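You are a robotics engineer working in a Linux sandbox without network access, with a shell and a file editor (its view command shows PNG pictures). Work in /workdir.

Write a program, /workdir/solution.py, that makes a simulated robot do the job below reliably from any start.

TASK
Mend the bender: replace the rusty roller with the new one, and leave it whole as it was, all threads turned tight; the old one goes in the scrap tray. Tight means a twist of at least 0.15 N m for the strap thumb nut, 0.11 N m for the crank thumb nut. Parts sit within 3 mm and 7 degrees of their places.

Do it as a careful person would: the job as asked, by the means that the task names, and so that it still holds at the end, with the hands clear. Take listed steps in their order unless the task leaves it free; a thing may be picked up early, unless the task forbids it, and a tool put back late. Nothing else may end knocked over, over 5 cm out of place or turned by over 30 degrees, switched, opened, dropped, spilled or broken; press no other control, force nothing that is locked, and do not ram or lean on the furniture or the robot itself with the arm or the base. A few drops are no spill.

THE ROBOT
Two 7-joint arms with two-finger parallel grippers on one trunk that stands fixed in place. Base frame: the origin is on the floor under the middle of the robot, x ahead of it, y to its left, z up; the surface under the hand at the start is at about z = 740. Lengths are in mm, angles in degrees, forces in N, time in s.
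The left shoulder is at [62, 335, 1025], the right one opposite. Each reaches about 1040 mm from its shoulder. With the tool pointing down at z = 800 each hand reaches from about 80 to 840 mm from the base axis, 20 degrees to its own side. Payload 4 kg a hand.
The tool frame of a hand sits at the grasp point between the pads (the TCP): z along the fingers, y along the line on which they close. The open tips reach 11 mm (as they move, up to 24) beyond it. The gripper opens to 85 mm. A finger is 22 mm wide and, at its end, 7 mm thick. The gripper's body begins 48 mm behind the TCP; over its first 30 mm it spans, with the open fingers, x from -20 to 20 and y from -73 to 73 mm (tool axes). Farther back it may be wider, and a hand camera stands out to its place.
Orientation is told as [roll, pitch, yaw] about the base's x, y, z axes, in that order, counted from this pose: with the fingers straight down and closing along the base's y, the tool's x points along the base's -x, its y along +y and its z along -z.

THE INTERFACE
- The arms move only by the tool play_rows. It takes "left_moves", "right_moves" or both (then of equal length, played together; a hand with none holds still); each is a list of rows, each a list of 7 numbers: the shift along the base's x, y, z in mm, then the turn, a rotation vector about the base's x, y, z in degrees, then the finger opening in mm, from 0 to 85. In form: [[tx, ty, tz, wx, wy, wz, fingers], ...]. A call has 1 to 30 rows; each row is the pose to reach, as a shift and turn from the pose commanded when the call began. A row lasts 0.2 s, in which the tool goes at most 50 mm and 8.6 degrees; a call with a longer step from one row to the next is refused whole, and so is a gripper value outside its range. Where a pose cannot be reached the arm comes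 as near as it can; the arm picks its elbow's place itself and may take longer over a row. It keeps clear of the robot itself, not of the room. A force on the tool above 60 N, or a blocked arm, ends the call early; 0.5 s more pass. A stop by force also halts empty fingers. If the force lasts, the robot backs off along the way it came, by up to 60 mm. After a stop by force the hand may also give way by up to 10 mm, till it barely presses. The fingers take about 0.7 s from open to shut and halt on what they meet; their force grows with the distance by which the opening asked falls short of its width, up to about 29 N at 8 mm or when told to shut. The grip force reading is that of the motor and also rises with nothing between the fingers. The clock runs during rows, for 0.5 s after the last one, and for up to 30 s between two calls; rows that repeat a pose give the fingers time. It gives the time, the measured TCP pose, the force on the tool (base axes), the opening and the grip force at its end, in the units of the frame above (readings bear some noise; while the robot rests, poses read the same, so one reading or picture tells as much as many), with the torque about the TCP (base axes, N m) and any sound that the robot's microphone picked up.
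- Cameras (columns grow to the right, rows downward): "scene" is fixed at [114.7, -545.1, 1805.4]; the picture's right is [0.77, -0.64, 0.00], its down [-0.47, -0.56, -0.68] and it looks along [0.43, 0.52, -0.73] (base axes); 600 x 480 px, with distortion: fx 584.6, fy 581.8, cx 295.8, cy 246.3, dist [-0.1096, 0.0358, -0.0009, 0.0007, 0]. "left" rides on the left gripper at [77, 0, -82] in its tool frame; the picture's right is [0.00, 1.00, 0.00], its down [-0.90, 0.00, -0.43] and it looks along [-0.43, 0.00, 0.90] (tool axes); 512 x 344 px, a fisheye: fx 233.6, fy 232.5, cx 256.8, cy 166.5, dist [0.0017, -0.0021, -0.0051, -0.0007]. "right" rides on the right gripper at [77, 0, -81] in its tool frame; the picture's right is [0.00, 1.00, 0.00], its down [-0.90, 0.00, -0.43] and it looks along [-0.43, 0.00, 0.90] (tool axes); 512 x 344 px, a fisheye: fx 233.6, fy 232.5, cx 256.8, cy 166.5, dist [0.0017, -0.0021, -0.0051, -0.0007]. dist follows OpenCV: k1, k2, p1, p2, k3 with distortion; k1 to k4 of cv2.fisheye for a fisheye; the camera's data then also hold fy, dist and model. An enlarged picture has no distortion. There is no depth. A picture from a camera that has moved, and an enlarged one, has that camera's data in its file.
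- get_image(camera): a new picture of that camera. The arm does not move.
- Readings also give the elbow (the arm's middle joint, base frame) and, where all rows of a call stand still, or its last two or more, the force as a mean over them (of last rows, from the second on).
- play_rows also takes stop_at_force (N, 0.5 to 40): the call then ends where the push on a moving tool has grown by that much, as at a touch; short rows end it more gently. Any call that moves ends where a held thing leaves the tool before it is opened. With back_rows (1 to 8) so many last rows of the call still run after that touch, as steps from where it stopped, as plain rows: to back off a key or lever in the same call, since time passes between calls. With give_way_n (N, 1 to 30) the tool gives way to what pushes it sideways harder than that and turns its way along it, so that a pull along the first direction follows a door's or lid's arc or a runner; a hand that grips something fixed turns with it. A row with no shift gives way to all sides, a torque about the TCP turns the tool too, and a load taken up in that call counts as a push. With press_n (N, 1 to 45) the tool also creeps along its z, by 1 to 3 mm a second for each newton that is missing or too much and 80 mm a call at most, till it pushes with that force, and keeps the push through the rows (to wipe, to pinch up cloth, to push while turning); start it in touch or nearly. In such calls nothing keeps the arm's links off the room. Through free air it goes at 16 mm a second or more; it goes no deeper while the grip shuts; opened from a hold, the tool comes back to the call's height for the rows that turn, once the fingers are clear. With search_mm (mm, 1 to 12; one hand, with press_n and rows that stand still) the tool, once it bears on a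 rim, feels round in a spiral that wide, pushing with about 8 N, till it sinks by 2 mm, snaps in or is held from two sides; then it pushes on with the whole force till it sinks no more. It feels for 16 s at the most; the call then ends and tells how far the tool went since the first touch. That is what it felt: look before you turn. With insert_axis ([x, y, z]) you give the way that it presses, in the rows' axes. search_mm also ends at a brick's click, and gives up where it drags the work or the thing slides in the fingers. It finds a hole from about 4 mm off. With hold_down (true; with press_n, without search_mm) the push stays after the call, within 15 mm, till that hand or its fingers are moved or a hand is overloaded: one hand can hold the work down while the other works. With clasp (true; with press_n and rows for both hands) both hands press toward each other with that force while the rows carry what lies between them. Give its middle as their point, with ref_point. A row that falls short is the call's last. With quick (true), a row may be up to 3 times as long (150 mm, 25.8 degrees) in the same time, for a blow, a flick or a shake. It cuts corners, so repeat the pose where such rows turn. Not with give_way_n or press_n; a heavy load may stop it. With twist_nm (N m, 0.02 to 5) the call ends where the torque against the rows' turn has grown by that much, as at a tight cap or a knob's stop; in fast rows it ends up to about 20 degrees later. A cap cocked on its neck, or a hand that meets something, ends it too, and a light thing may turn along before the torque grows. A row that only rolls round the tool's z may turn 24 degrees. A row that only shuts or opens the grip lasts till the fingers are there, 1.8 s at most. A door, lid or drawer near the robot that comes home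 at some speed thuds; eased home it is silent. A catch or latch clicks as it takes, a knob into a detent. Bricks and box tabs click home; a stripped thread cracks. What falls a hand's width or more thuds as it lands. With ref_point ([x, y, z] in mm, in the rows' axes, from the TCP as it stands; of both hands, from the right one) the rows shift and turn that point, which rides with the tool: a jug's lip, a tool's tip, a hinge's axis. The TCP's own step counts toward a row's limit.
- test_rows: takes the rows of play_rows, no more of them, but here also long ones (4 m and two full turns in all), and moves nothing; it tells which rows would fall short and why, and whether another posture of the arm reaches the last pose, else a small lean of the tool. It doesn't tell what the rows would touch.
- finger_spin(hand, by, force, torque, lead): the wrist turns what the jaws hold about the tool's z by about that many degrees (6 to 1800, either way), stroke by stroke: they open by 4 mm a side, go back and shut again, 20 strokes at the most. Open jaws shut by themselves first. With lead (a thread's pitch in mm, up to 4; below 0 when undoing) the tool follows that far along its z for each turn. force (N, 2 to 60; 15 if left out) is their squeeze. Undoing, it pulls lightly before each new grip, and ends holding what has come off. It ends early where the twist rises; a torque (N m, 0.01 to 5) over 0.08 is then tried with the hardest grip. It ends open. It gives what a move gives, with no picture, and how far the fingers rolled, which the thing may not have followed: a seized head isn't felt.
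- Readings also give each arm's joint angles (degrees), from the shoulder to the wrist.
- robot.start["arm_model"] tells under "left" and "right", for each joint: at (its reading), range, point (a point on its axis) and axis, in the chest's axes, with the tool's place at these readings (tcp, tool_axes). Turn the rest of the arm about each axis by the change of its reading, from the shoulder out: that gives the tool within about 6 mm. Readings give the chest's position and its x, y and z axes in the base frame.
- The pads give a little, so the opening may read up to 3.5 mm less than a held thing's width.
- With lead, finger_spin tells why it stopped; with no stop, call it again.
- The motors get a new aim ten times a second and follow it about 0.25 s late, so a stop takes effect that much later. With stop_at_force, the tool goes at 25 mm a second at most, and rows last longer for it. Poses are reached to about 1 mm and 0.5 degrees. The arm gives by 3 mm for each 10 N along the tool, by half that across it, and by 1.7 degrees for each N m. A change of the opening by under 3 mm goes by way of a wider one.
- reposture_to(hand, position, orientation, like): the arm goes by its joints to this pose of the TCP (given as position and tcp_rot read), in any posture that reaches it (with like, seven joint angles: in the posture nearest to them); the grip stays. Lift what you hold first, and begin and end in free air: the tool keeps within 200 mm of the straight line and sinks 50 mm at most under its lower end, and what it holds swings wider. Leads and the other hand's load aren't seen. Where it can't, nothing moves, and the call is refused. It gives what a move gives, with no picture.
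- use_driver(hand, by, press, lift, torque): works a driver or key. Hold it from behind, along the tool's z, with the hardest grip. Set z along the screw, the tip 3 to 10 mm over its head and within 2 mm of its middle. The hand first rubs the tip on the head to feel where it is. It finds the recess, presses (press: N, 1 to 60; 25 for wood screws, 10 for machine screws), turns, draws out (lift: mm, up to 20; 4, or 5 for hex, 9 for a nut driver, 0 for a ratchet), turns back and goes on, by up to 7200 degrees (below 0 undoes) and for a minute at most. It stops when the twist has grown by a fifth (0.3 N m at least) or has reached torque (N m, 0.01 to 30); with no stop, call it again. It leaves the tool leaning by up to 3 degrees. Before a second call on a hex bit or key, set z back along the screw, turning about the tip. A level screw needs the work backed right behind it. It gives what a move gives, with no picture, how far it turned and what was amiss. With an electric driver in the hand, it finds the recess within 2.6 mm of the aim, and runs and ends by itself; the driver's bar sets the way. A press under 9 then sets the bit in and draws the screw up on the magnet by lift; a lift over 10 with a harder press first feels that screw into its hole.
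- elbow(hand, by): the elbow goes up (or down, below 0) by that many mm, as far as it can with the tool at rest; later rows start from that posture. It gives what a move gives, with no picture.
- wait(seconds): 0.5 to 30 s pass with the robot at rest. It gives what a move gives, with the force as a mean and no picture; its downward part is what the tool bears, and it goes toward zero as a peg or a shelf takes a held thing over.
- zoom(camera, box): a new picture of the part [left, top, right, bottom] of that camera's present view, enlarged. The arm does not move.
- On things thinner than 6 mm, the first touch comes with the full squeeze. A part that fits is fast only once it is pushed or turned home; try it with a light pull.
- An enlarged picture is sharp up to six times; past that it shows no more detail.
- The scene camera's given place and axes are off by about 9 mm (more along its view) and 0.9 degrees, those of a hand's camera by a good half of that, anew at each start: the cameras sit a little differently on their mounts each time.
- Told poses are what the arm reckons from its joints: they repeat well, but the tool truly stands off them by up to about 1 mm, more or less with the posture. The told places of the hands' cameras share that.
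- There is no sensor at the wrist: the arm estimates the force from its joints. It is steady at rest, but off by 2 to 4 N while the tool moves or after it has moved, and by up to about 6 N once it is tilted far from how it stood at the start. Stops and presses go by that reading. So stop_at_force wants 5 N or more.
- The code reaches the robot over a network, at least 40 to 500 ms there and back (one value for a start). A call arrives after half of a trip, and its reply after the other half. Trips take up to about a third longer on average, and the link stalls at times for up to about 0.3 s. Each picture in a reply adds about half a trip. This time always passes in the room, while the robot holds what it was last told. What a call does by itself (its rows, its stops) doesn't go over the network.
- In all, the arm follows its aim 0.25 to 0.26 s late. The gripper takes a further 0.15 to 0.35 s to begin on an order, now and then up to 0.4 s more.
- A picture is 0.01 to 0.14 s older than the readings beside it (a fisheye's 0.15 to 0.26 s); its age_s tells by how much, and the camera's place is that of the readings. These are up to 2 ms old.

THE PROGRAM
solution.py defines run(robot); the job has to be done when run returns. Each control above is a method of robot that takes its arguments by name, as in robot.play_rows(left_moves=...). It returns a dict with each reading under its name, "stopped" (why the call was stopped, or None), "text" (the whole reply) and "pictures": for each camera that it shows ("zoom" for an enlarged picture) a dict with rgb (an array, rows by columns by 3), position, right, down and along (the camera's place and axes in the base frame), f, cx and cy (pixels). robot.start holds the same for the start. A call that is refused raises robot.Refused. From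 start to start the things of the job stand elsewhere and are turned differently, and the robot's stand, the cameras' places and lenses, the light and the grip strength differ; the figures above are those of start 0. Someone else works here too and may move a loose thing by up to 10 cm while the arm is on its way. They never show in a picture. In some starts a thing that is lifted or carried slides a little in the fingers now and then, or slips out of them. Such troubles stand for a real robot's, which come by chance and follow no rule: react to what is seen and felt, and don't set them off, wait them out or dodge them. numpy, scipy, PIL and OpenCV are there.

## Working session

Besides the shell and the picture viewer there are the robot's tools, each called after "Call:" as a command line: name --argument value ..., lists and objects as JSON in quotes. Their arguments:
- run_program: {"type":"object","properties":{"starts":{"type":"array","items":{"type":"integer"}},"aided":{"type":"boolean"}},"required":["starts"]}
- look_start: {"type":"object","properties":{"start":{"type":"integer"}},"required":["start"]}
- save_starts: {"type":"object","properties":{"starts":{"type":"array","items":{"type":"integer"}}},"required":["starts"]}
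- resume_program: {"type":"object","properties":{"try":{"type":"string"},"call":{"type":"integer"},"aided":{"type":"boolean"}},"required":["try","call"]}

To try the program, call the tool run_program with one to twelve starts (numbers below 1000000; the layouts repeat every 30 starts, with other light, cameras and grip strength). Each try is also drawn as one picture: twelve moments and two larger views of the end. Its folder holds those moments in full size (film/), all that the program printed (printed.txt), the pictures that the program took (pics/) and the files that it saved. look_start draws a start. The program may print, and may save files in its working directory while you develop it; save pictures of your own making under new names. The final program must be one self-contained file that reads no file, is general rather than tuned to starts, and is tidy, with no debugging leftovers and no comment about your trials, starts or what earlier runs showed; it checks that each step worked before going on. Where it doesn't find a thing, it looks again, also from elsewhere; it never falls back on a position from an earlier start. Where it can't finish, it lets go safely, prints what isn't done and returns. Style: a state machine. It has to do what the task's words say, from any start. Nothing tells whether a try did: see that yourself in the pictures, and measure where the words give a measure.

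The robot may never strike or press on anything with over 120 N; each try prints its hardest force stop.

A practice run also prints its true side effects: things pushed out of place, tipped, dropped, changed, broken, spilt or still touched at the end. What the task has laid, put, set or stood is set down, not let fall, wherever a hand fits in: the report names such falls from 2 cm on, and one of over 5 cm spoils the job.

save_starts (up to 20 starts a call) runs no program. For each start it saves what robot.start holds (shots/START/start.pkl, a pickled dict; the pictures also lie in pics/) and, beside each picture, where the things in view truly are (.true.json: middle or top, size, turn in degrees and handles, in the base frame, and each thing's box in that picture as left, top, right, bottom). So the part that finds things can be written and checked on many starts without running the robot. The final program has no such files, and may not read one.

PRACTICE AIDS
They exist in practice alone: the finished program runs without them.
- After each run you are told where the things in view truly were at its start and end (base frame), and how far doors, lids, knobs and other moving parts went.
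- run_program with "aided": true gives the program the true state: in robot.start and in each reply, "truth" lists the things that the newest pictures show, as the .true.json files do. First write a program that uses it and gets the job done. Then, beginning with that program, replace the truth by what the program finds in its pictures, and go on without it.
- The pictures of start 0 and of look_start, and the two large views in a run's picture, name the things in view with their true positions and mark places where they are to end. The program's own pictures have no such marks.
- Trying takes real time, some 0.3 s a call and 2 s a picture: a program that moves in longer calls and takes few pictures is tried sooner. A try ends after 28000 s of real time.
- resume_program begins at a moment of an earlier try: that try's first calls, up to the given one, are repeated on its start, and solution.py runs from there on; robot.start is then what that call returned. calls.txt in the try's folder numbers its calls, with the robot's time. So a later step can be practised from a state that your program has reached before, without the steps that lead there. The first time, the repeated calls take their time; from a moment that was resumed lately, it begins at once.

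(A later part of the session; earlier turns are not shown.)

Call:
run_program --starts '[1,4,10,16]' --aided true

```text
start 1: the program ran to its end; ended at 352 s after 154 calls; force stops 0; side effects: none; picture: runs/020_start1/film.png
truly, at the start (base frame, mm): guide roller middle [514.0, 140.0, 780.0], turned -90.0 degrees; guide roller middle [514.0, 80.0, 780.0], turned -90.0 degrees; new roller middle [417.0, 27.0, 766.0], turned 1.0 degrees; top strap middle [546.0, 110.0, 798.0], turned -90.0 degrees; bender crank middle [516.0, 110.0, 843.0], turned 180.0 degrees; strap thumb nut middle [546.0, 168.0, 809.0], turned -90.0 degrees; strap thumb nut middle [546.0, 52.0, 809.0], turned -90.0 degrees; crank thumb nut middle [546.0, 110.0, 846.0], turned -90.0 degrees; rusty roller middle [546.0, 110.0, 798.0], turned -90.0 degrees; tray top [598.0, -91.0, 744.0], turned -71.0 degrees; scrap tray middle [598.0, -91.0, 755.0], turned -71.0 degrees; ukulele neck block middle [688.0, -290.0, 766.0], turned -90.0 degrees
truly, at the end (base frame, mm): guide roller middle [514.0, 140.0, 780.0], turned -90.0 degrees; guide roller middle [514.0, 80.0, 780.0], turned -90.0 degrees; new roller middle [417.0, 27.0, 766.0], turned 1.0 degrees; top strap middle [546.0, 110.0, 798.0], turned -90.0 degrees; bender crank middle [374.0, 152.0, 751.0], turned 145.0 degrees; strap thumb nut middle [546.0, 168.0, 809.0], turned -90.0 degrees; strap thumb nut middle [546.0, 52.0, 809.0], turned -90.0 degrees; crank thumb nut middle [476.0, -129.0, 747.0], turned -151.0 degrees; rusty roller middle [546.0, 110.0, 798.0], turned -90.0 degrees; tray top [598.0, -91.0, 744.0], turned -71.0 degrees; scrap tray middle [598.0, -91.0, 755.0], turned -71.0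 degrees
Not done: rusty roller, new roller, top strap, right strap thumb nut, left strap thumb nut, crank, crank thumb nut.
END t 351.9 calls 154 mishaps 11 elbow (385.1, 'c55') cpu 55

start 4: the program ran to its end; ended at 839 s after 333 calls; force stops 0; side effects: fb worn was dropped, not set down; picture: runs/020_start4/film.png
truly, at the start (base frame, mm): guide roller middle [514.0, 190.0, 780.0], turned -90.0 degrees; guide roller middle [514.0, 130.0, 780.0], turned -90.0 degrees; new roller middle [621.0, 337.0, 766.0], turned -89.0 degrees; top strap middle [546.0, 160.0, 798.0], turned -90.0 degrees; bender crank middle [516.0, 160.0, 843.0], turned 180.0 degrees; strap thumb nut middle [546.0, 218.0, 809.0], turned -90.0 degrees; strap thumb nut middle [546.0, 102.0, 809.0], turned -90.0 degrees; crank thumb nut middle [546.0, 160.0, 846.0], turned -90.0 degrees; rusty roller middle [546.0, 160.0, 798.0], turned -90.0 degrees; tray top [606.0, -75.0, 744.0], turned -74.0 degrees; scrap tray middle [606.0, -75.0, 755.0], turned -74.0 degrees
truly, at the end (base frame, mm): guide roller middle [514.0, 190.0, 780.0], turned -89.0 degrees; guide roller middle [513.0, 130.0, 780.0], turned -88.0 degrees; new roller middle [621.0, 337.0, 766.0], turned -89.0 degrees; top strap middle [418.0, 160.0, 744.0], turned -95.0 degrees; bender crank middle [469.0, 353.0, 759.0], turned 179.0 degrees; strap thumb nut middle [739.0, 166.0, 747.0], turned -141.0 degrees; strap thumb nut middle [386.0, -56.0, 747.0], turned 71.0 degrees; crank thumb nut middle [515.0, 10.0, 747.0], turned -153.0 degrees; rusty roller middle [552.0, 127.0, 789.0], turned 32.0 degrees; tray top [606.0, -75.0, 744.0], turned -74.0 degrees; scrap tray middle [606.0,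 -75.0, 755.0], turned -74.0 degrees; leaflet middle [848.0, 141.0, 873.0], turned -92.0 degrees
Not done: rusty roller, new roller, top strap, right strap thumb nut, left strap thumb nut, crank, crank thumb nut.
END t 839.4 calls 333 mishaps 12 elbow (467.1, 'c156') cpu 161

start 10: the program ran to its end; ended at 772 s after 328 calls; force stops 0; side effects: none; picture: runs/020_start10/film.png
truly, at the start (base frame, mm): guide roller middle [463.0, 240.0, 780.0], turned -90.0 degrees; guide roller middle [463.0, 180.0, 780.0], turned -90.0 degrees; new roller middle [378.0, 136.0, 766.0], turned -51.0 degrees; top strap middle [496.0, 210.0, 798.0], turned -90.0 degrees; bender crank middle [466.0, 210.0, 843.0], turned 180.0 degrees; strap thumb nut middle [496.0, 268.0, 809.0], turned -90.0 degrees; strap thumb nut middle [496.0, 152.0, 809.0], turned -90.0 degrees; crank thumb nut middle [496.0, 210.0, 846.0], turned -90.0 degrees; rusty roller middle [496.0, 210.0, 798.0], turned -90.0 degrees; tray top [551.0, -20.0, 744.0], turned -98.0 degrees; scrap tray middle [551.0, -20.0, 755.0], turned -98.0 degrees; ukulele neck block middle [638.0, -190.0, 766.0], turned -90.0 degrees; leaflet middle [698.0, 310.0, 873.0], turned -88.0 degrees
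truly, at the end (base frame, mm): guide roller middle [463.0, 240.0, 780.0], turned -90.0 degrees; guide roller middle [463.0, 180.0, 780.0], turned -90.0 degrees; new roller middle [380.0, 221.0, 766.0], turned -50.0 degrees; top strap middle [496.0, 210.0, 798.0], turned -90.0 degrees; bender crank middle [438.0, 1.0, 759.0], turned -85.0 degrees; strap thumb nut middle [330.0, 314.0, 747.0], turned -1.0 degrees; strap thumb nut middle [496.0, 152.0, 809.0], turned -90.0 degrees; crank thumb nut middle [356.0, -8.0, 747.0], turned -98.0 degrees; rusty roller middle [496.0, 210.0, 798.0], turned -90.0 degrees; tray top [551.0, -20.0, 744.0], turned -98.0 degrees; leaflet middle [698.0, 310.0, 873.0], turned -88.0 degrees
Not done: rusty roller, new roller, top strap, right strap thumb nut, left strap thumb nut, crank, crank thumb nut.
END t 771.5 calls 328 mishaps 9 elbow (535.1, 'c261') cpu 153

start 16: the program ran to its end; ended at 1802 s after 560 calls; force stops 0; side effects: fb crank on the floor; picture: runs/020_start16/film.png
truly, at the start (base frame, mm): guide roller middle [514.0, 140.0, 780.0], turned -90.0 degrees; guide roller middle [514.0, 80.0, 780.0], turned -90.0 degrees; new roller middle [588.0, 284.0, 766.0], turned 79.0 degrees; top strap middle [546.0, 110.0, 798.0], turned -90.0 degrees; bender crank middle [516.0, 110.0, 843.0], turned 180.0 degrees; strap thumb nut middle [546.0, 168.0, 809.0], turned -90.0 degrees; strap thumb nut middle [546.0, 52.0, 809.0], turned -90.0 degrees; crank thumb nut middle [546.0, 110.0, 846.0], turned -90.0 degrees; rusty roller middle [546.0, 110.0, 798.0], turned -90.0 degrees; tray top [615.0, -52.0, 744.0], turned -68.0 degrees; scrap tray middle [615.0, -52.0, 755.0], turned -68.0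 degrees
truly, at the end (base frame, mm): guide roller middle [514.0, 140.0, 780.0], turned -90.0 degrees; guide roller middle [513.0, 80.0, 780.0], turned -90.0 degrees; new roller middle [588.0, 284.0, 766.0], turned 79.0 degrees; top strap middle [546.0, 110.0, 798.0], turned -90.0 degrees; strap thumb nut middle [546.0, 168.0, 809.0], turned -90.0 degrees; strap thumb nut middle [546.0, 52.0, 809.0], turned -90.0 degrees; crank thumb nut middle [506.0, 228.0, 747.0], turned -122.0 degrees; rusty roller middle [546.0, 110.0, 798.0], turned -90.0 degrees; tray top [615.0, -52.0, 744.0], turned -68.0 degrees; scrap tray middle [615.0, -52.0, 755.0], turned -68.0 degrees; leaflet middle [854.0, 128.0, 873.0], turned -87.0 degrees
Not done: rusty roller, new roller, top strap, right strap thumb nut, left strap thumb nut, crank, crank thumb nut.
END t 1802.0 calls 560 mishaps 8 elbow (384.0, 'c43') cpu 713
```

```bash
cd /workdir; for s in 1 4; do echo "=== $s"; grep -v "pull\|see#.*met 0.[89].*tilt 0$" runs/020_start$s/log.txt | cut -c1-190 | tail -n +8 | awk '!(/get_clear|survey|lift|unscrew/)' | head -75; done
```

```text
=== 1
    search scrap tray
    likely#6 [(0.93, '[599.0,-90.0,740.0]', 0), (0.71, '[598.0,-85.0,740.0]', 0), (0.65, '[603.0,-87.0,740.0]', 0)]
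    make#8 x2 scrap tray met 0.99 at [598.1,-91.0,740.0] tilt 0 err [0.1,0.0,-0.8] dyaw -0.3 tilt 0
    search new roller
    likely#9 [(0.74, '[420.0,27.0,740.0]', 0), (0.32, '[428.0,32.0,740.0]', 0), (0.07, '[573.0,188.0,772.0]', 0)]
    make#11 x2 new roller met 0.95 at [416.9,27.1,740.0] tilt 0 err [0.0,0.1,-0.7] tilt 0
171s c59 park crank thumb nut
      ! 60 play_rows heard: thud at [476.9, -16.7, 889.6]
DROP crank thumb nut 127
Mishap: dropped on purpose.
    search crank thumb nut
    make#12 x1 crank thumb nut met 0.97 at [476.8,-128.5,740.0] tilt 0 err [0.9,0.5,0.5] tilt 0
    make#14 x2 crank thumb nut met 0.97 at [475.5,-128.7,740.0] tilt 0 err [-0.4,0.3,0.5] tilt 0
199s c72 take crank
    see#15 crank met 0.82 at [545.6,109.9,824.0] yaw -176.7 tilt 0 err [0.1,-0.8,1.0] dyaw 0.3 tilt 3
    see#16 crank met 0.84 at [545.8,110.5,824.0] yaw -177.0 tilt 0 err [0.3,-0.0,1.0] dyaw -0.0 tilt 3
221s c82 park crank
      ! 83 play_rows heard: thud at [478.0, 27.2, 890.0]
DROP crank 60
Mishap: dropped on purpose.
    search crank
    make#17 x1 crank met 0.68 at [359.5,85.5,751.9] tilt 88 err [2.1,1.2,1.6] dyaw -0.3 tilt 88
    make#19 x2 crank met 0.77 at [357.8,85.1,752.5] tilt 87 err [0.4,0.2,0.3] dyaw -5.6 tilt 88
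244s c95 take crank
    see#20 crank met 0.82 at [357.6,84.4,752.5] yaw 28.5 tilt 87 err [0.2,-0.4,0.3] dyaw -5.5 tilt 88
    see#21 crank met 0.86 at [357.7,84.3,752.5] yaw 28.5 tilt 87 err [0.3,-0.5,0.3] dyaw -5.5 tilt 88
    grip lean -0 width 17.5 off [0.2,0.0,-0.1,-0.3,0.1,-0.1] wj [-0.0,32.0,-24.0] j [19.0,42.0,-20.0,108.0,24.0,34.0,3.0]
266s c105 park crank
    down lean 50 rest 37 off [0.8,-2.5,51.5,0.6,1.9,-1.4] wj [-99.0,51.0,200.0] j [97.0,41.0,49.0,143.0,84.0,18.0,-170.0]
Mishap: the crank did not come to rest.
278s c111 park crank
    down lean 50 rest 37 off [-0.1,-0.2,51.2,0.2,0.6,-0.6] wj [-99.0,51.0,200.0] j [96.0,41.0,47.0,143.0,86.0,21.0,-174.0]
Mishap: the crank did not come to rest.
287s c116 park crank
    down lean 50 rest 37 off [-0.2,-0.5,52.8,0.1,0.3,-0.2] wj [-99.0,51.0,200.0] j [97.0,42.0,48.0,143.0,85.0,20.0,-174.0]
Mishap: the crank did not come to rest.
295s c121 park crank
    down lean 50 rest 37 off [-0.2,0.2,51.4,0.4,0.0,-0.0] wj [-99.0,51.0,200.0] j [96.0,42.0,47.0,143.0,86.0,21.0,-175.0]
Mishap: the crank did not come to rest.
304s c126 park crank
    down lean 50 rest 37 off [-0.1,0.4,52.8,-0.0,-0.0,0.0] wj [-99.0,51.0,200.0] j [96.0,41.0,47.0,143.0,86.0,21.0,-175.0]
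Mishap: the crank did not come to rest.
312s c131 park crank
    down lean 50 rest 37 off [0.2,0.0,51.4,-0.0,-0.0,0.0] wj [-99.0,51.0,200.0] j [96.0,42.0,46.0,143.0,86.0,21.0,-175.0]
Mishap: the crank did not come to rest.
321s c136 park crank
    down lean 50 rest 37 off [0.5,0.4,55.5,-0.0,-0.0,0.1] wj [-99.0,51.0,200.0] j [97.0,41.0,48.0,143.0,84.0,21.0,-173.0]
Mishap: the crank did not come to rest.
329s c141 park crank
    down lean 50 rest 37 off [-0.3,0.9,51.0,0.0,0.0,0.1] wj [-99.0,51.0,200.0] j [96.0,42.0,46.0,143.0,87.0,21.0,-176.0]
Mishap: the crank did not come to rest.
338s c146 park crank
    down lean 50 rest 37 off [0.6,0.1,52.5,-0.0,-0.0,0.0] wj [-99.0,51.0,200.0] j [96.0,42.0,47.0,143.0,86.0,21.0,-175.0]
Mishap: the crank did not come to rest.
343s c150 give_up crank
      ! 152 play_rows heard: thud at [387.4, 209.8, 861.1]
Not done: rusty roller, new roller, top strap, right strap thumb nut, left strap thumb nut, crank, crank thumb nut.
END t 351.9 calls 154 mishaps 11 elbow (385.1, 'c55') cpu 55
=== 4
    search scrap tray
    likely#6 [(0.94, '[606.0,-75.0,740.0]', 0), (0.91, '[607.0,-75.0,740.0]', 0), (0.78, '[606.0,-71.0,740.0]', 0)]
    make#8 x2 scrap tray met 0.99 at [606.0,-75.7,740.0] tilt 0 err [-0.0,-0.7,-0.8] dyaw 0.1 tilt 0
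    search new roller
    likely#9 [(0.78, '[619.0,336.0,740.0]', 0), (0.31, '[617.0,328.0,740.0]', 0), (0.27, '[689.0,-221.0,740.0]', 0)]
    make#11 x2 new roller met 0.93 at [620.8,336.6,740.0] tilt 0 err [-0.1,-0.4,-0.7] tilt 0
170s c59 park crank thumb nut
DROP crank thumb nut 112
Mishap: dropped on purpose.
    search crank thumb nut
    make#12 x1 crank thumb nut met 0.79 at [515.7,11.6,740.0] tilt 0 err [0.9,1.6,0.5] tilt 0
    make#14 x2 crank thumb nut met 0.96 at [514.4,10.1,740.0] tilt 0 err [-0.5,0.1,0.5] tilt 0
198s c72 take crank
    see#15 crank met 0.87 at [544.7,160.3,824.0] yaw -176.6 tilt 0 err [-0.7,-0.5,1.0] dyaw 0.4 tilt 3
    see#16 crank met 0.83 at [544.9,160.2,824.0] yaw -176.8 tilt 0 err [-0.5,-0.5,1.0] dyaw 0.2 tilt 3
219s c82 park crank
DROP crank 126
Mishap: dropped on purpose.
    search crank
    make#17 x1 crank met 0.81 at [434.9,40.0,751.9] tilt 88 err [2.3,1.6,1.6] dyaw -2.2 tilt 88
    make#19 x2 crank met 0.68 at [433.3,38.3,751.9] tilt 88 err [0.5,0.0,1.6] dyaw -1.9 tilt 88
244s c95 take crank
    see#20 crank met 0.81 at [433.1,38.3,751.9] yaw 97.4 tilt 88 err [0.2,0.1,1.6] dyaw -1.6 tilt 88
    see#21 crank met 0.75 at [433.4,38.7,751.9] yaw 94.9 tilt 88 err [1.8,-0.2,1.6] dyaw -4.1 tilt 88
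    grip lean -0 width 17.2 off [-0.1,0.1,0.8,0.2,0.3,0.1] wj [-0.0,35.0,38.0] j [23.0,42.0,-11.0,104.0,12.0,36.0,-48.0]
266s c105 park crank
    down lean 50 rest 38 off [0.3,-0.1,-0.6,0.1,-0.1,-0.2] wj [-62.0,59.0,156.0] j [91.0,54.0,27.0,103.0,41.0,45.0,-138.0]
    search crank
    make#22 x1 crank met 0.79 at [441.2,-60.1,751.9] tilt 88 err [1.7,2.5,1.6] dyaw -4.4 tilt 88
    make#24 x2 crank met 0.77 at [441.6,-62.1,752.4] tilt 88 err [0.1,0.5,0.1] dyaw -5.1 tilt 88
296s c118 take crank
    see#25 crank met 0.72 at [441.4,-62.0,752.4] yaw 121.0 tilt 88 err [-0.2,0.6,0.1] dyaw -5.0 tilt 88
    see#26 crank met 0.85 at [441.5,-62.0,752.4] yaw 120.7 tilt 88 err [0.2,0.6,0.1] dyaw -5.3 tilt 88
    grip lean -0 width 17.2 off [0.4,0.4,-0.2,0.2,0.3,0.3] wj [-0.0,39.0,77.0] j [38.0,45.0,-4.0,96.0,5.0,39.0,-81.0]
318s c128 park crank
    down lean 50 rest 38 off [-0.8,0.7,-0.8,-0.2,0.2,-0.5] wj [-53.0,59.0,167.0] j [52.0,52.0,33.0,113.0,29.0,44.0,-141.0]
    search crank
    make#27 x1 crank met 0.70 at [497.9,352.2,740.6] tilt 3 err [-1.6,-0.2,0.1] dyaw -0.1 tilt 3
    make#29 x2 crank met 0.83 at [498.3,351.7,740.6] tilt 3 err [-1.2,-0.6,0.1] dyaw -0.2 tilt 3
447s c168 park left strap thumb nut
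DROP left strap thumb nut 42
Mishap: dropped on purpose.
    search left strap thumb nut
    make#30 x1 left strap thumb nut met 0.87 at [737.7,167.0,740.0] tilt 0 err [-1.1,1.0,0.5] tilt 0
    make#32 x2 left strap thumb nut met 0.95 at [738.8,166.2,740.0] tilt 0 err [0.0,0.2,0.5] tilt 0
579s c208 park right strap thumb nut
DROP right strap thumb nut 128
Mishap: dropped on purpose.
    search right strap thumb nut
    make#33 x1 right strap thumb nut met 0.76 at [383.5,-59.6,755.0] tilt 180 err [-2.7,-3.6,0.5] tilt 0
    make#35 x2 right strap thumb nut met 0.97 at [385.2,-56.3,740.0] tilt 0 err [-0.6,-0.3,0.5] tilt 0
607s c221 take top strap
632s c231 park top strap
DROP top strap 66
Mishap: dropped on purpose.
    search top strap
    make#38 x1 top strap met 0.99 at [419.0,160.8,740.0] tilt 0 err [1.0,0.8,0.1] dyaw -0.3 tilt 180
    make#40 x2 top strap met 1.00 at [417.8,160.5,740.0] tilt 0 err [-0.2,0.5,0.1] dyaw -0.3 tilt 180
659s c244 take rusty roller
681s c254 scrap rusty roller
DROP rusty roller 78
Mishap: dropped on purpose.
    search rusty roller
    make#43 x1 rusty roller met 0.64 at [539.9,147.4,793.2] tilt 105 err [0.9,-0.2,-2.4] tilt 90
    make#45 x2 rusty roller met 0.71 at [538.1,148.8,789.9] tilt 90 err [-0.4,0.4,0.8] tilt 90
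702s c267 take rusty roller
    see#46 rusty roller met 0.62 at [537.6,148.2,789.9] yaw -57.5 tilt 90 err [-0.8,-0.1,0.8] tilt 90
Mishap: the hand cannot get at the rusty roller.
    search rusty roller
    make#49 x2 rusty roller met 0.62 at [538.3,148.7,789.9] tilt 90 err [-0.1,0.4,0.8] tilt 90
726s c279 take rusty roller
    see#50 rusty roller met 0.63 at [537.5,148.3,789.9] yaw -57.4 tilt 90 err [-0.9,0.0,0.8] tilt 90
Mishap: the hand cannot get at the rusty roller.
    search rusty roller
    make#53 x2 rusty roller met 0.72 at [538.1,148.4,789.9] tilt 90 err [-0.3,0.0,0.8] tilt 90
```

```bash
cd /workdir && ls && wc -l src/* && cat dev/build.sh && cat dev/rep.sh && ls runs | tail -20
```

```text
dev
pics
runs
shots
solution.py
src
start0
   29 src/0_head.py
  187 src/a_geom.py
  221 src/b_view.py
  107 src/c_things.py
  143 src/d_arm.py
  384 src/e_scene.py
  451 src/f_job.py
 1522 total
#!/bin/bash
cd /workdir
cat src/0_head.py src/a_geom.py src/b_view.py src/c_things.py src/d_arm.py src/e_scene.py src/f_job.py > dev/sol.py
if [ "$1" = final ]; then cp dev/sol.py solution.py; else cat dev/sol.py dev/hooks.py $2 > solution.py; fi
python3 -c "import ast;ast.parse(open('solution.py').read())" && wc -l solution.py
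#!/bin/bash
# rep.sh RUN : short report
for d in $(ls -d /workdir/runs/$1_start* | sort -t t -k4 -n); do
  echo "== ${d##*/}: twist $(grep '^    twist' $d/log.txt | awk '{printf "%s ",$2}') | $(grep -c 'turn_crank' $d/log.txt) turns, $(grep -c spiral $d/log.txt) spirals, $(( $(grep -c '    search' $d/log.txt) - 2 )) searches, slid $(grep 'hand#' $d/log.txt | sed 's/.*slid \[\([^]]*\)\].*/\1/' | awk -F, '{m=sqrt($1*$1+$3*$3); if(m>2||$5*$5>4) printf "%.1f/%.0f° ",m,$5}')"
  grep 'Mishap\|Trace\|Error' $d/log.txt | uniq -c | cut -c5-120 | head -${2:-6}
done
016_start6
016_start7
017_start7
018_start1
018_start10
018_start12
018_start14
018_start16
018_start17
018_start19
018_start20
018_start4
018_start5
018_start7
018_start8
019_start1
020_start1
020_start10
020_start16
020_start4
```

```bash
cd /workdir && cat src/f_job*
```

```text
# ---------------------------------------------------------------- the job

STROKE = TWIST[1] - TWIST[0]
PATIENCE = 7        # mishaps with one thing after which the job is given up


class Job:
    """The state machine: each state is a method that gives the next one, or None at the end."""

    def __init__(self, robot):
        self.robot, self.arm = robot, Arm(robot)
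        self.scene = Scene(self.arm)
        self.part = self.scene.bender

    # ---- finding the work

    def begin(self):
        park_right_arm(self.robot)
        return self.find_bender

    def find_bender(self):
        scene = self.scene
        spots = grid(np.arange(300, 800, 8), np.arange(-150, 450, 8), [BENCH])
        for x, y in ((500, 180), (600, 100), (420, 250), (480, -50))[scene.bender.mishaps % 4:]:
            scene.look_from(x, y)
            for mark, pose in likely_poses(scene.overview, FRAME, spots)[:1]:
                if mark > 0.12:
                    scene.set_bender(pose)
                    return self.calibrate
        raise Trouble("the bender is not to be seen")

    def calibrate(self):
        """Sees the bender from four sides, which gives both its place and the camera's place on the hand."""
        scene, arm, views = self.scene, self.arm, []
        for twist, aside, height in ((-40, 60, 200), (-40, 0, 170), (140, 0, 170), (140, 60, 200)):
            scene.travel(arm.facing(raised(scene.bender.pose, height), twist) @ shift(aside))
            views.append(scene.view(scene.bender, scene.bender.pose, 0))
        marks = [scene.bender] + [part for part in scene.upper if part is not scene.crank]
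        motions, rows, shifts = level_motions(21, 1.5), [0.15 * np.eye(3, 5)], [np.zeros(3)]
        for view in views:
            rating = sum(rate_poses(view, t.shape.solids, t.pose, motions, 2.0, scene.others(t)) for t in marks)
            ray = raised(scene.bender.pose, 70)[:3, 3] - view.eye
            across = np.eye(3) - np.outer(ray, ray) / (ray @ ray)
            rows.append(across @ np.c_[-view.pose[:3, :3], np.eye(3, 2)])
            shifts.append(across @ motions[rating.argmax(), :3])
        rough = np.linalg.lstsq(np.vstack(rows), np.concatenate(shifts), rcond=None)[0]
        mount, bender = arm.mount @ shift(*rough[:3]), shift(*rough[3:]) @ scene.bender.pose

        def place(q):
            scene.set_bender(bender @ shift(*q[6:8]) @ turn("z", q[8]))
            for view in views:
                view.pose = view.hand @ mount @ small_motion(q)
            return [(view, t.shape.solids, t.pose, scene.others(t) + view.in_hand) for view in views for t in marks]

        q, met = fit_edges(place, [8, 8, 8, 1, 1, 1, 10, 10, 5], (4, 3) + FINE)
        place(q)
        if met < GOOD_FIT - 0.1:
            raise Trouble("the bender could not be made out")
        arm.mount = mount @ small_motion(q)
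        pose, met = scene.refine(scene.crank, scene.crank.pose, views[-1:], 1.5)
        if met > GOOD_FIT:
            scene.crank.seat = shift(z=scene.crank.seat[2, 3]) @ turn("z", yaw_of(pose) - yaw_of(scene.bender.pose))
        scene.bender.checked = True
        return self.survey

    def survey(self):
        """Makes sure where the loose things are."""
        scene = self.scene
        scene.look_from(*(scene.bender.pose[:2, 3] + LOOKOUTS[0]))
        for thing in [t for t in scene.things[1:] if t.doubted or (t.where == LOOSE and not scene.seems_there(t))]:
            self.part = thing
            if not (scene.is_unmoved(thing) or scene.search(thing)):
                raise Trouble(f"the {thing.name} is not to be seen")
            thing.doubted = False
        return self.plan

    def due(self):
        """The part to work on: down to the rusty roller, then up from the new one; None when all is done."""
        scene = self.scene
        if scene.old.where == ON_BENDER:
            return next(p for p in (*scene.upper[::-1], scene.old) if p.where in (ON_BENDER, JAMMED))
        return next((p for p in scene.parts if not p.checked), None)

    def plan(self):
        """Chooses the next step; a part that has fallen over or on the bender is put right first."""
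        scene = self.scene
        if any(thing.mishaps >= PATIENCE or thing.takes >= 2 * PATIENCE for thing in scene.things):
            return self.give_up
        self.part = part = next((p for p in scene.parts[1:] if scene.is_astray(p) and any(scene.holds(p))), self.due())
        if part is None:
            self.part = scene.crank
            return self.check_crank
        if part is scene.old and part.mishaps > 1 and scene.over_tray(part.pose):
            return self.check_scrap
        if part.where == ON_BENDER and scene.old.where != ON_BENDER:
            return self.tighten if part.pitch else self.check_seat
        return self.unscrew if part.pitch and part.where != LOOSE else self.take

    # ---- taking and setting down

    def destination(self, grip):
        """The state that brings the part, held in grip, to its end or nearer to it, and how awkward that is."""
        scene, part = self.scene, self.part
        if part is scene.old:
            state, effort = self.scrap, scene.scrapping(grip)[0]
        elif scene.old.where != ON_BENDER and part is self.due():
            state, effort = self.put_on, scene.seating(part, grip)[0]
        else:
            state, effort = self.park, math.inf
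        if effort < math.inf:
            return state, effort
        rest = righted(part.shape, grip)
        return self.park, 30 + tilt_of(rest) / 3 + tilt_of(rest @ np.linalg.inv(grip)) / 8

    def take(self):
        scene, part, shape = self.scene, self.part, self.part.shape
        part.takes += 1
        if not scene.look_closely(part):
            raise Trouble(f"the {part.name} is not where it was")
        options = [(effort + self.destination(between_pads(shape, np.linalg.inv(hand) @ part.pose))[1], hand)
                   for effort, hand in scene.holds(part)]
        if not options:
            raise Trouble(f"the hand cannot get at the {part.name}")
        hand = min(options, key=lambda entry: entry[0])[1]
        scene.travel(raised(hand, 36), shape.width + 16)
        pose, met = scene.refine(part, part.pose, [scene.view(part, part.pose)], 6)
        if met < good_fit(pose) - 0.1 or apart(pose, part.pose) > 3:
            raise Trouble(f"the {part.name} is not where it was")
        self.close_on(hand)
        self.take_up()
        return self.lift

    def close_on(self, hand):
        arm, part = self.arm, self.part
        arm.home_in(raised(hand, 18))
        if arm.feel(hand, 8) and arm.pose[2, 3] > hand[2, 3] + 2.5:
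            raise Trouble(f"the fingers met something above the {part.name}")
        arm.set_fingers(0)
        if abs(arm.width - part.shape.width) > 4.5:
            raise Trouble(f"the fingers missed the {part.name}")

    def take_up(self):
        scene, part = self.scene, self.part
        scene.held, scene.grip = part, between_pads(part.shape, np.linalg.inv(self.arm.pose) @ part.pose)

    def has_load(self):
        return self.arm.width > self.scene.held.shape.width - 5

    def check_load(self):
        if not self.has_load():
            raise Trouble(f"the {self.part.name} slipped out of the fingers")

    def lift(self):
        """Draws the part off its pin, or up from the bench."""
        scene, arm, part = self.scene, self.arm, self.part
        top = arm.aim[2, 3] + (50 if scene.is_astray(part) else 15)
        if scene.over_pin(part, part.pose):
            top = arm.aim[2, 3] + BENCH + part.pin + 8 - part.pose[2, 3]
        for _ in range(4):
            stuck = arm.feel(raised(arm.aim, top - arm.aim[2, 3]), 14)
            self.check_load()
            if not stuck:
                part.where = IN_HAND
                return self.destination(scene.grip)[0]
        self.let_go(part.where)
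        raise Trouble(f"the {part.name} is stuck")

    def let_go(self, where):
        scene, arm = self.scene, self.arm
        part, scene.held = scene.held, None
        part.pose, part.where = arm.pose @ scene.grip, where
        arm.set_fingers(arm.width + 14)

    def set_down(self, hand, where):
        """Lowers the load till it rests, and lets go."""
        arm, scene = self.arm, self.scene
        self.check_load()
        arm.go(raised(hand, 14))
        for force in (5, 8):
            touched = arm.feel(raised(hand, -7), force)
            self.check_load()
            if touched and arm.pose[2, 3] < hand[2, 3] + 9:
                self.let_go(where)
                self.part.pose = hand @ scene.grip
                arm.go(raised(arm.aim, 40))
                return
        raise Trouble(f"the {self.part.name} did not come to rest")

    def park(self):
        effort, hand = self.scene.parking()
        if effort == math.inf:
            raise Trouble(f"there is no room to put the {self.part.name} down")
        self.scene.travel(raised(hand, 30))
        self.set_down(hand, LOOSE)
        self.part.doubted = tilt_of(self.scene.grip) > 25 or tilt_of(self.part.pose) > 8
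        return self.survey

    def scrap(self):
        """Sets the rusty roller down in the tray."""
        scene, tray = self.scene, self.scene.tray
        if not scene.look_closely(tray):
            raise Trouble("the scrap tray is not where it was")
        effort, hand = scene.scrapping(scene.grip)
        if effort == math.inf:
            raise Trouble("the hand cannot get at the scrap tray")
        scene.travel(raised(hand, 55))
        pose, met = scene.refine(tray, tray.pose, [scene.view(tray, tray.pose)], 9)
        if met < GOOD_FIT - 0.1 or apart(pose, tray.pose) > 6:
            raise Trouble("the scrap tray is not where it was")
        self.set_down(hand, IN_TRAY)
        return self.check_scrap

    def check_scrap(self):
        scene, old = self.scene, self.scene.old
        old.checked = ((scene.look_closely(old) or scene.find_near(old, old.pose))
                       and scene.look_closely(scene.tray) and scene.over_tray(old.pose))
        old.where = IN_TRAY if old.checked else LOOSE
        if not old.checked:
            raise Trouble("the rusty roller is not in the tray")
        return self.survey

    # ---- building up

    def put_on(self):
        """Brings the part over its pin and down on its seat, or a nut to the start of its thread."""
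        scene, arm, part = self.scene, self.arm, self.part
        entry = part.pin - part.seat[2, 3] - TURNS * part.pitch
        scene.travel(raised(scene.seating(part, scene.grip)[1], entry + 22))
        self.check_load()
        if not scene.measure_grip():
            raise Trouble(f"the {part.name} lies oddly in the fingers")
        effort, hand = scene.seating(part, scene.grip)
        if effort == math.inf:
            raise Trouble(f"the {part.name} has turned in the fingers")
        arm.go(raised(hand, entry + 18))
        arm.home_in(raised(hand, entry + 5))
        if not self.push_home(hand):
            arm.feel_for_hole()
            self.check_load()
            if part.pitch:
                hand = shift(*(arm.pose[:2, 3] - hand[:2, 3])) @ hand
                arm.go(raised(arm.aim, 18))
                arm.home_in(raised(hand, entry + 5))
            if not self.push_home(hand):
                raise Trouble(f"the {part.name} does not go on")
        if part.pitch:
            return self.start_thread
        self.let_go(ON_BENDER)
        return self.check_seat

    def push_home(self, hand):
        """Lowers the load straight down, a little harder where it catches; tells whether it came to hand's height."""
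        arm = self.arm
        for force in (6, 10):
            arm.feel(raised(arm.aim, hand[2, 3] - 5 - arm.aim[2, 3]), force)
            self.check_load()
            if arm.pose[2, 3] < hand[2, 3] + (1.8 if self.part.pitch else 4):
                return True
        return False

    def check_seat(self):
        """Looks whether the part is down on its seat."""
        scene, arm, part = self.scene, self.arm, self.part
        seat, views = scene.seat(part), []
        for twist in (0, 150, 75):
            scene.travel(arm.facing(raised(seat, 105), twist) @ shift(10), 85)
            views.append(scene.view(part, seat))
            pose, met = scene.refine(part, seat, views, 1.5, rise=16)
            if met > GOOD_FIT - 0.1 and pose[2, 3] < seat[2, 3] + 1.5 + 0.5 * len(views):
                part.pose, part.checked = seat, True
                return self.survey
        if met < GOOD_FIT - 0.1:
            part.where, part.pose = LOOSE, seat
            raise Trouble(f"the {part.name} is not on the bender")
        part.where, part.pose = JAMMED, pose
        raise Trouble(f"the {part.name} is not down on its seat")

    # ---- threads

    def reach_nut(self, twist):
        hand = self.nut_hand(twist)
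        self.scene.travel(raised(hand, 36), self.part.shape.width + 13)
        self.close_on(hand)

    def nut_hand(self, twist):
        shape = self.part.shape
        return self.arm.facing(raised(self.part.pose @ shape.contacts[0], TIP - shape.depth), twist)

    def turns_left(self):
        return (self.part.pose[2, 3] - self.scene.seat(self.part)[2, 3]) / self.part.pitch

    def wind(self, turns):
        """Follows the nut's height for so many turns (above 0 undoes); gives by how much it changed."""
        nut, before = self.part, self.turns_left()
        after = np.clip(before + turns, 0, TURNS + 0.3)
        nut.pose = raised(self.scene.seat(nut), after * nut.pitch)
        return (after - before) * nut.pitch

    def comes_up(self):
        """Pulls lightly at what the fingers hold; where that is fast, the hand goes back."""
        arm = self.arm
        aim, height = arm.aim, arm.pose[2, 3]
        for pull, rise in ((6, 1.0), (12, 5.0)):
            arm.play([raised(aim, pull)])
            if arm.pose[2, 3] < height + rise:
                arm.play([aim])
                return False
        return True

    def unscrew(self):
        arm, nut = self.arm, self.part
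        self.reach_nut(TWIST[0])
        for _ in range(14):
            arm.roll(STROKE, self.wind(STROKE / 360), opening=0)
            height = arm.pose[2, 3]
            if self.turns_left() > TURNS - 0.3 and self.comes_up():
                nut.pose = raised(nut.pose, arm.pose[2, 3] - height)
                self.take_up()
                return self.lift
            arm.roll(-STROKE, opening=nut.shape.width + 10)
        raise Trouble(f"the {nut.name} does not come off")

    def start_thread(self):
        """Gives the nut its first stroke, about its own axis, and tries whether the thread has taken."""
        scene, arm, nut = self.scene, self.arm, self.part
        start, lead = arm.aim @ scene.grip, nut.pitch * 240 / 360
        arm.play([moved(start, [0, 0, -(lead + 1) * k, 0, 0, -240 * k]) @ np.linalg.inv(scene.grip)
                  for k in np.linspace(0, 1, 31)[1:]])
        self.check_load()
        if self.comes_up():
            raise Trouble(f"the {nut.name} did not take the thread")
        self.let_go(ON_BENDER)
        nut.pose = raised(scene.seat(nut), TURNS * nut.pitch - lead)
        return self.tighten

    def twist_borne(self, enough, opening):
        """Turns on at a nut in small steps, over one of its flats at most: gives the twist that it stood against."""
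        arm = self.arm
        slack, peak = arm.torque, -math.inf
        arm.set_fingers(0)
        for _ in range(13):
            arm.roll(-4)
            peak = max(peak, arm.torque)
            if peak > slack + enough + 0.1:
                break
        arm.set_fingers(opening)
        return peak - max(slack, arm.torque)

    def tighten(self):
        """Turns the nut down stroke by stroke till it stands against a twist well above the one asked for."""
        arm, nut = self.arm, self.part
        wide, enough, halted = nut.shape.width + 10, nut.tight + 0.15 / (1 + nut.mishaps), False
        self.reach_nut(TWIST[1])
        arm.set_fingers(wide)
        for _ in range(14):
            if (halted or self.turns_left() < 0.01) and self.twist_borne(enough, wide) > enough:
                nut.pose = self.scene.seat(nut)
                return self.check_seat
            angle = arm.twist(arm.aim) - TWIST[0]
            arm.roll(-angle, self.wind(-angle / 360), opening=0, twist_nm=0.35)
            halted = bool(arm.stopped)
            if halted:
                arm.set_fingers(wide)
                arm.go(self.nut_hand(arm.twist(arm.pose)))
            arm.roll(TWIST[1] - arm.twist(arm.aim), opening=wide)
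        raise Trouble(f"the {nut.name} does not come tight")

    # ---- finishing

    def check_crank(self):
        """Looks whether the crank points as it did."""
        scene, crank = self.scene, self.part
        if not scene.look_closely(crank, rise=1):
            raise Trouble("the crank could not be made out")
        return self.inspect if abs(self.crank_error()) < 2.5 else self.turn_crank

    def crank_error(self):
        return wrap(yaw_of(self.part.pose) - yaw_of(self.scene.seat(self.part)))

    def turn_crank(self):
        """Turns the crank back to its place; its nut then has to be tried again."""
        scene, arm, crank = self.scene, self.arm, self.part
        crank.mishaps += 1
        _, hand = min(scene.holds(crank), key=lambda entry: entry[0], default=(0, None))
        if hand is None:
            raise Trouble("the hand cannot get at the crank")
        scene.travel(raised(hand, 36), crank.shape.width + 16)
        self.close_on(hand)
        self.take_up()
        arm.go(scene.seat(crank) @ np.linalg.inv(crank.pose) @ arm.aim)
        self.let_go(ON_BENDER)
        crank.pose, scene.upper[-1].checked = scene.seat(crank), False
        arm.go(raised(arm.aim, 40))
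        return self.plan

    def inspect(self):
        scene, self.part = self.scene, self.scene.old
        self.check_scrap()
        scene.look_from(*(scene.bender.pose[:2, 3] + LOOKOUTS[0]))
        print("The bender is mended.")
        return None

    # ---- mishaps

    def recover(self, trouble):
        print(f"Mishap: {trouble}.")
        self.part.mishaps += 1
        self.part.doubted = True
        return self.give_up if self.part.mishaps > PATIENCE + 2 else self.get_clear

    def get_clear(self):
        """Lifts the hand from whatever it was at, and chooses how to go on."""
        scene, arm = self.scene, self.arm
        arm.aim = arm.pose
        if scene.held and not self.has_load():
            self.let_go(LOOSE)
            if not scene.over_pin(self.part, self.part.pose):
                self.part.pose = raised(self.part.pose, BENCH - self.part.pose[2, 3])
        if not scene.held:
            arm.set_fingers(min(85, arm.width + 14))
        arm.feel(raised(arm.aim, np.clip(BENCH + 190 - arm.pose[2, 3], 0, 110)), 20)
        if scene.held:
            return self.park
        if self.part.mishaps >= PATIENCE:
            return self.give_up
        return self.survey if scene.bender.checked else self.find_bender

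    def give_up(self):
        """Sets down what the hand holds, takes the hand away and tells what is left."""
        scene, arm = self.scene, self.arm
        try:
            arm.aim = arm.pose
            if scene.held:
                arm.feel(raised(arm.aim, BENCH + TIP - arm.pose[2, 3]), 6)
            arm.set_fingers(min(85, arm.width + 14))
            arm.feel(raised(arm.aim, BENCH + 260 - arm.pose[2, 3]), 20)
        except (Trouble, self.robot.Refused) as trouble:
            print(f"Mishap: {trouble}.")
        left = [p.name for p in scene.parts if not p.checked or p.mishaps >= PATIENCE]
        print(f"Not done: {', '.join(left)}.")
        return None


def run(robot):
    job = Job(robot)
    state = job.begin
    while state:
        try:
            state = state()
        except (Trouble, robot.Refused) as trouble:
            state = job.recover(trouble)
```

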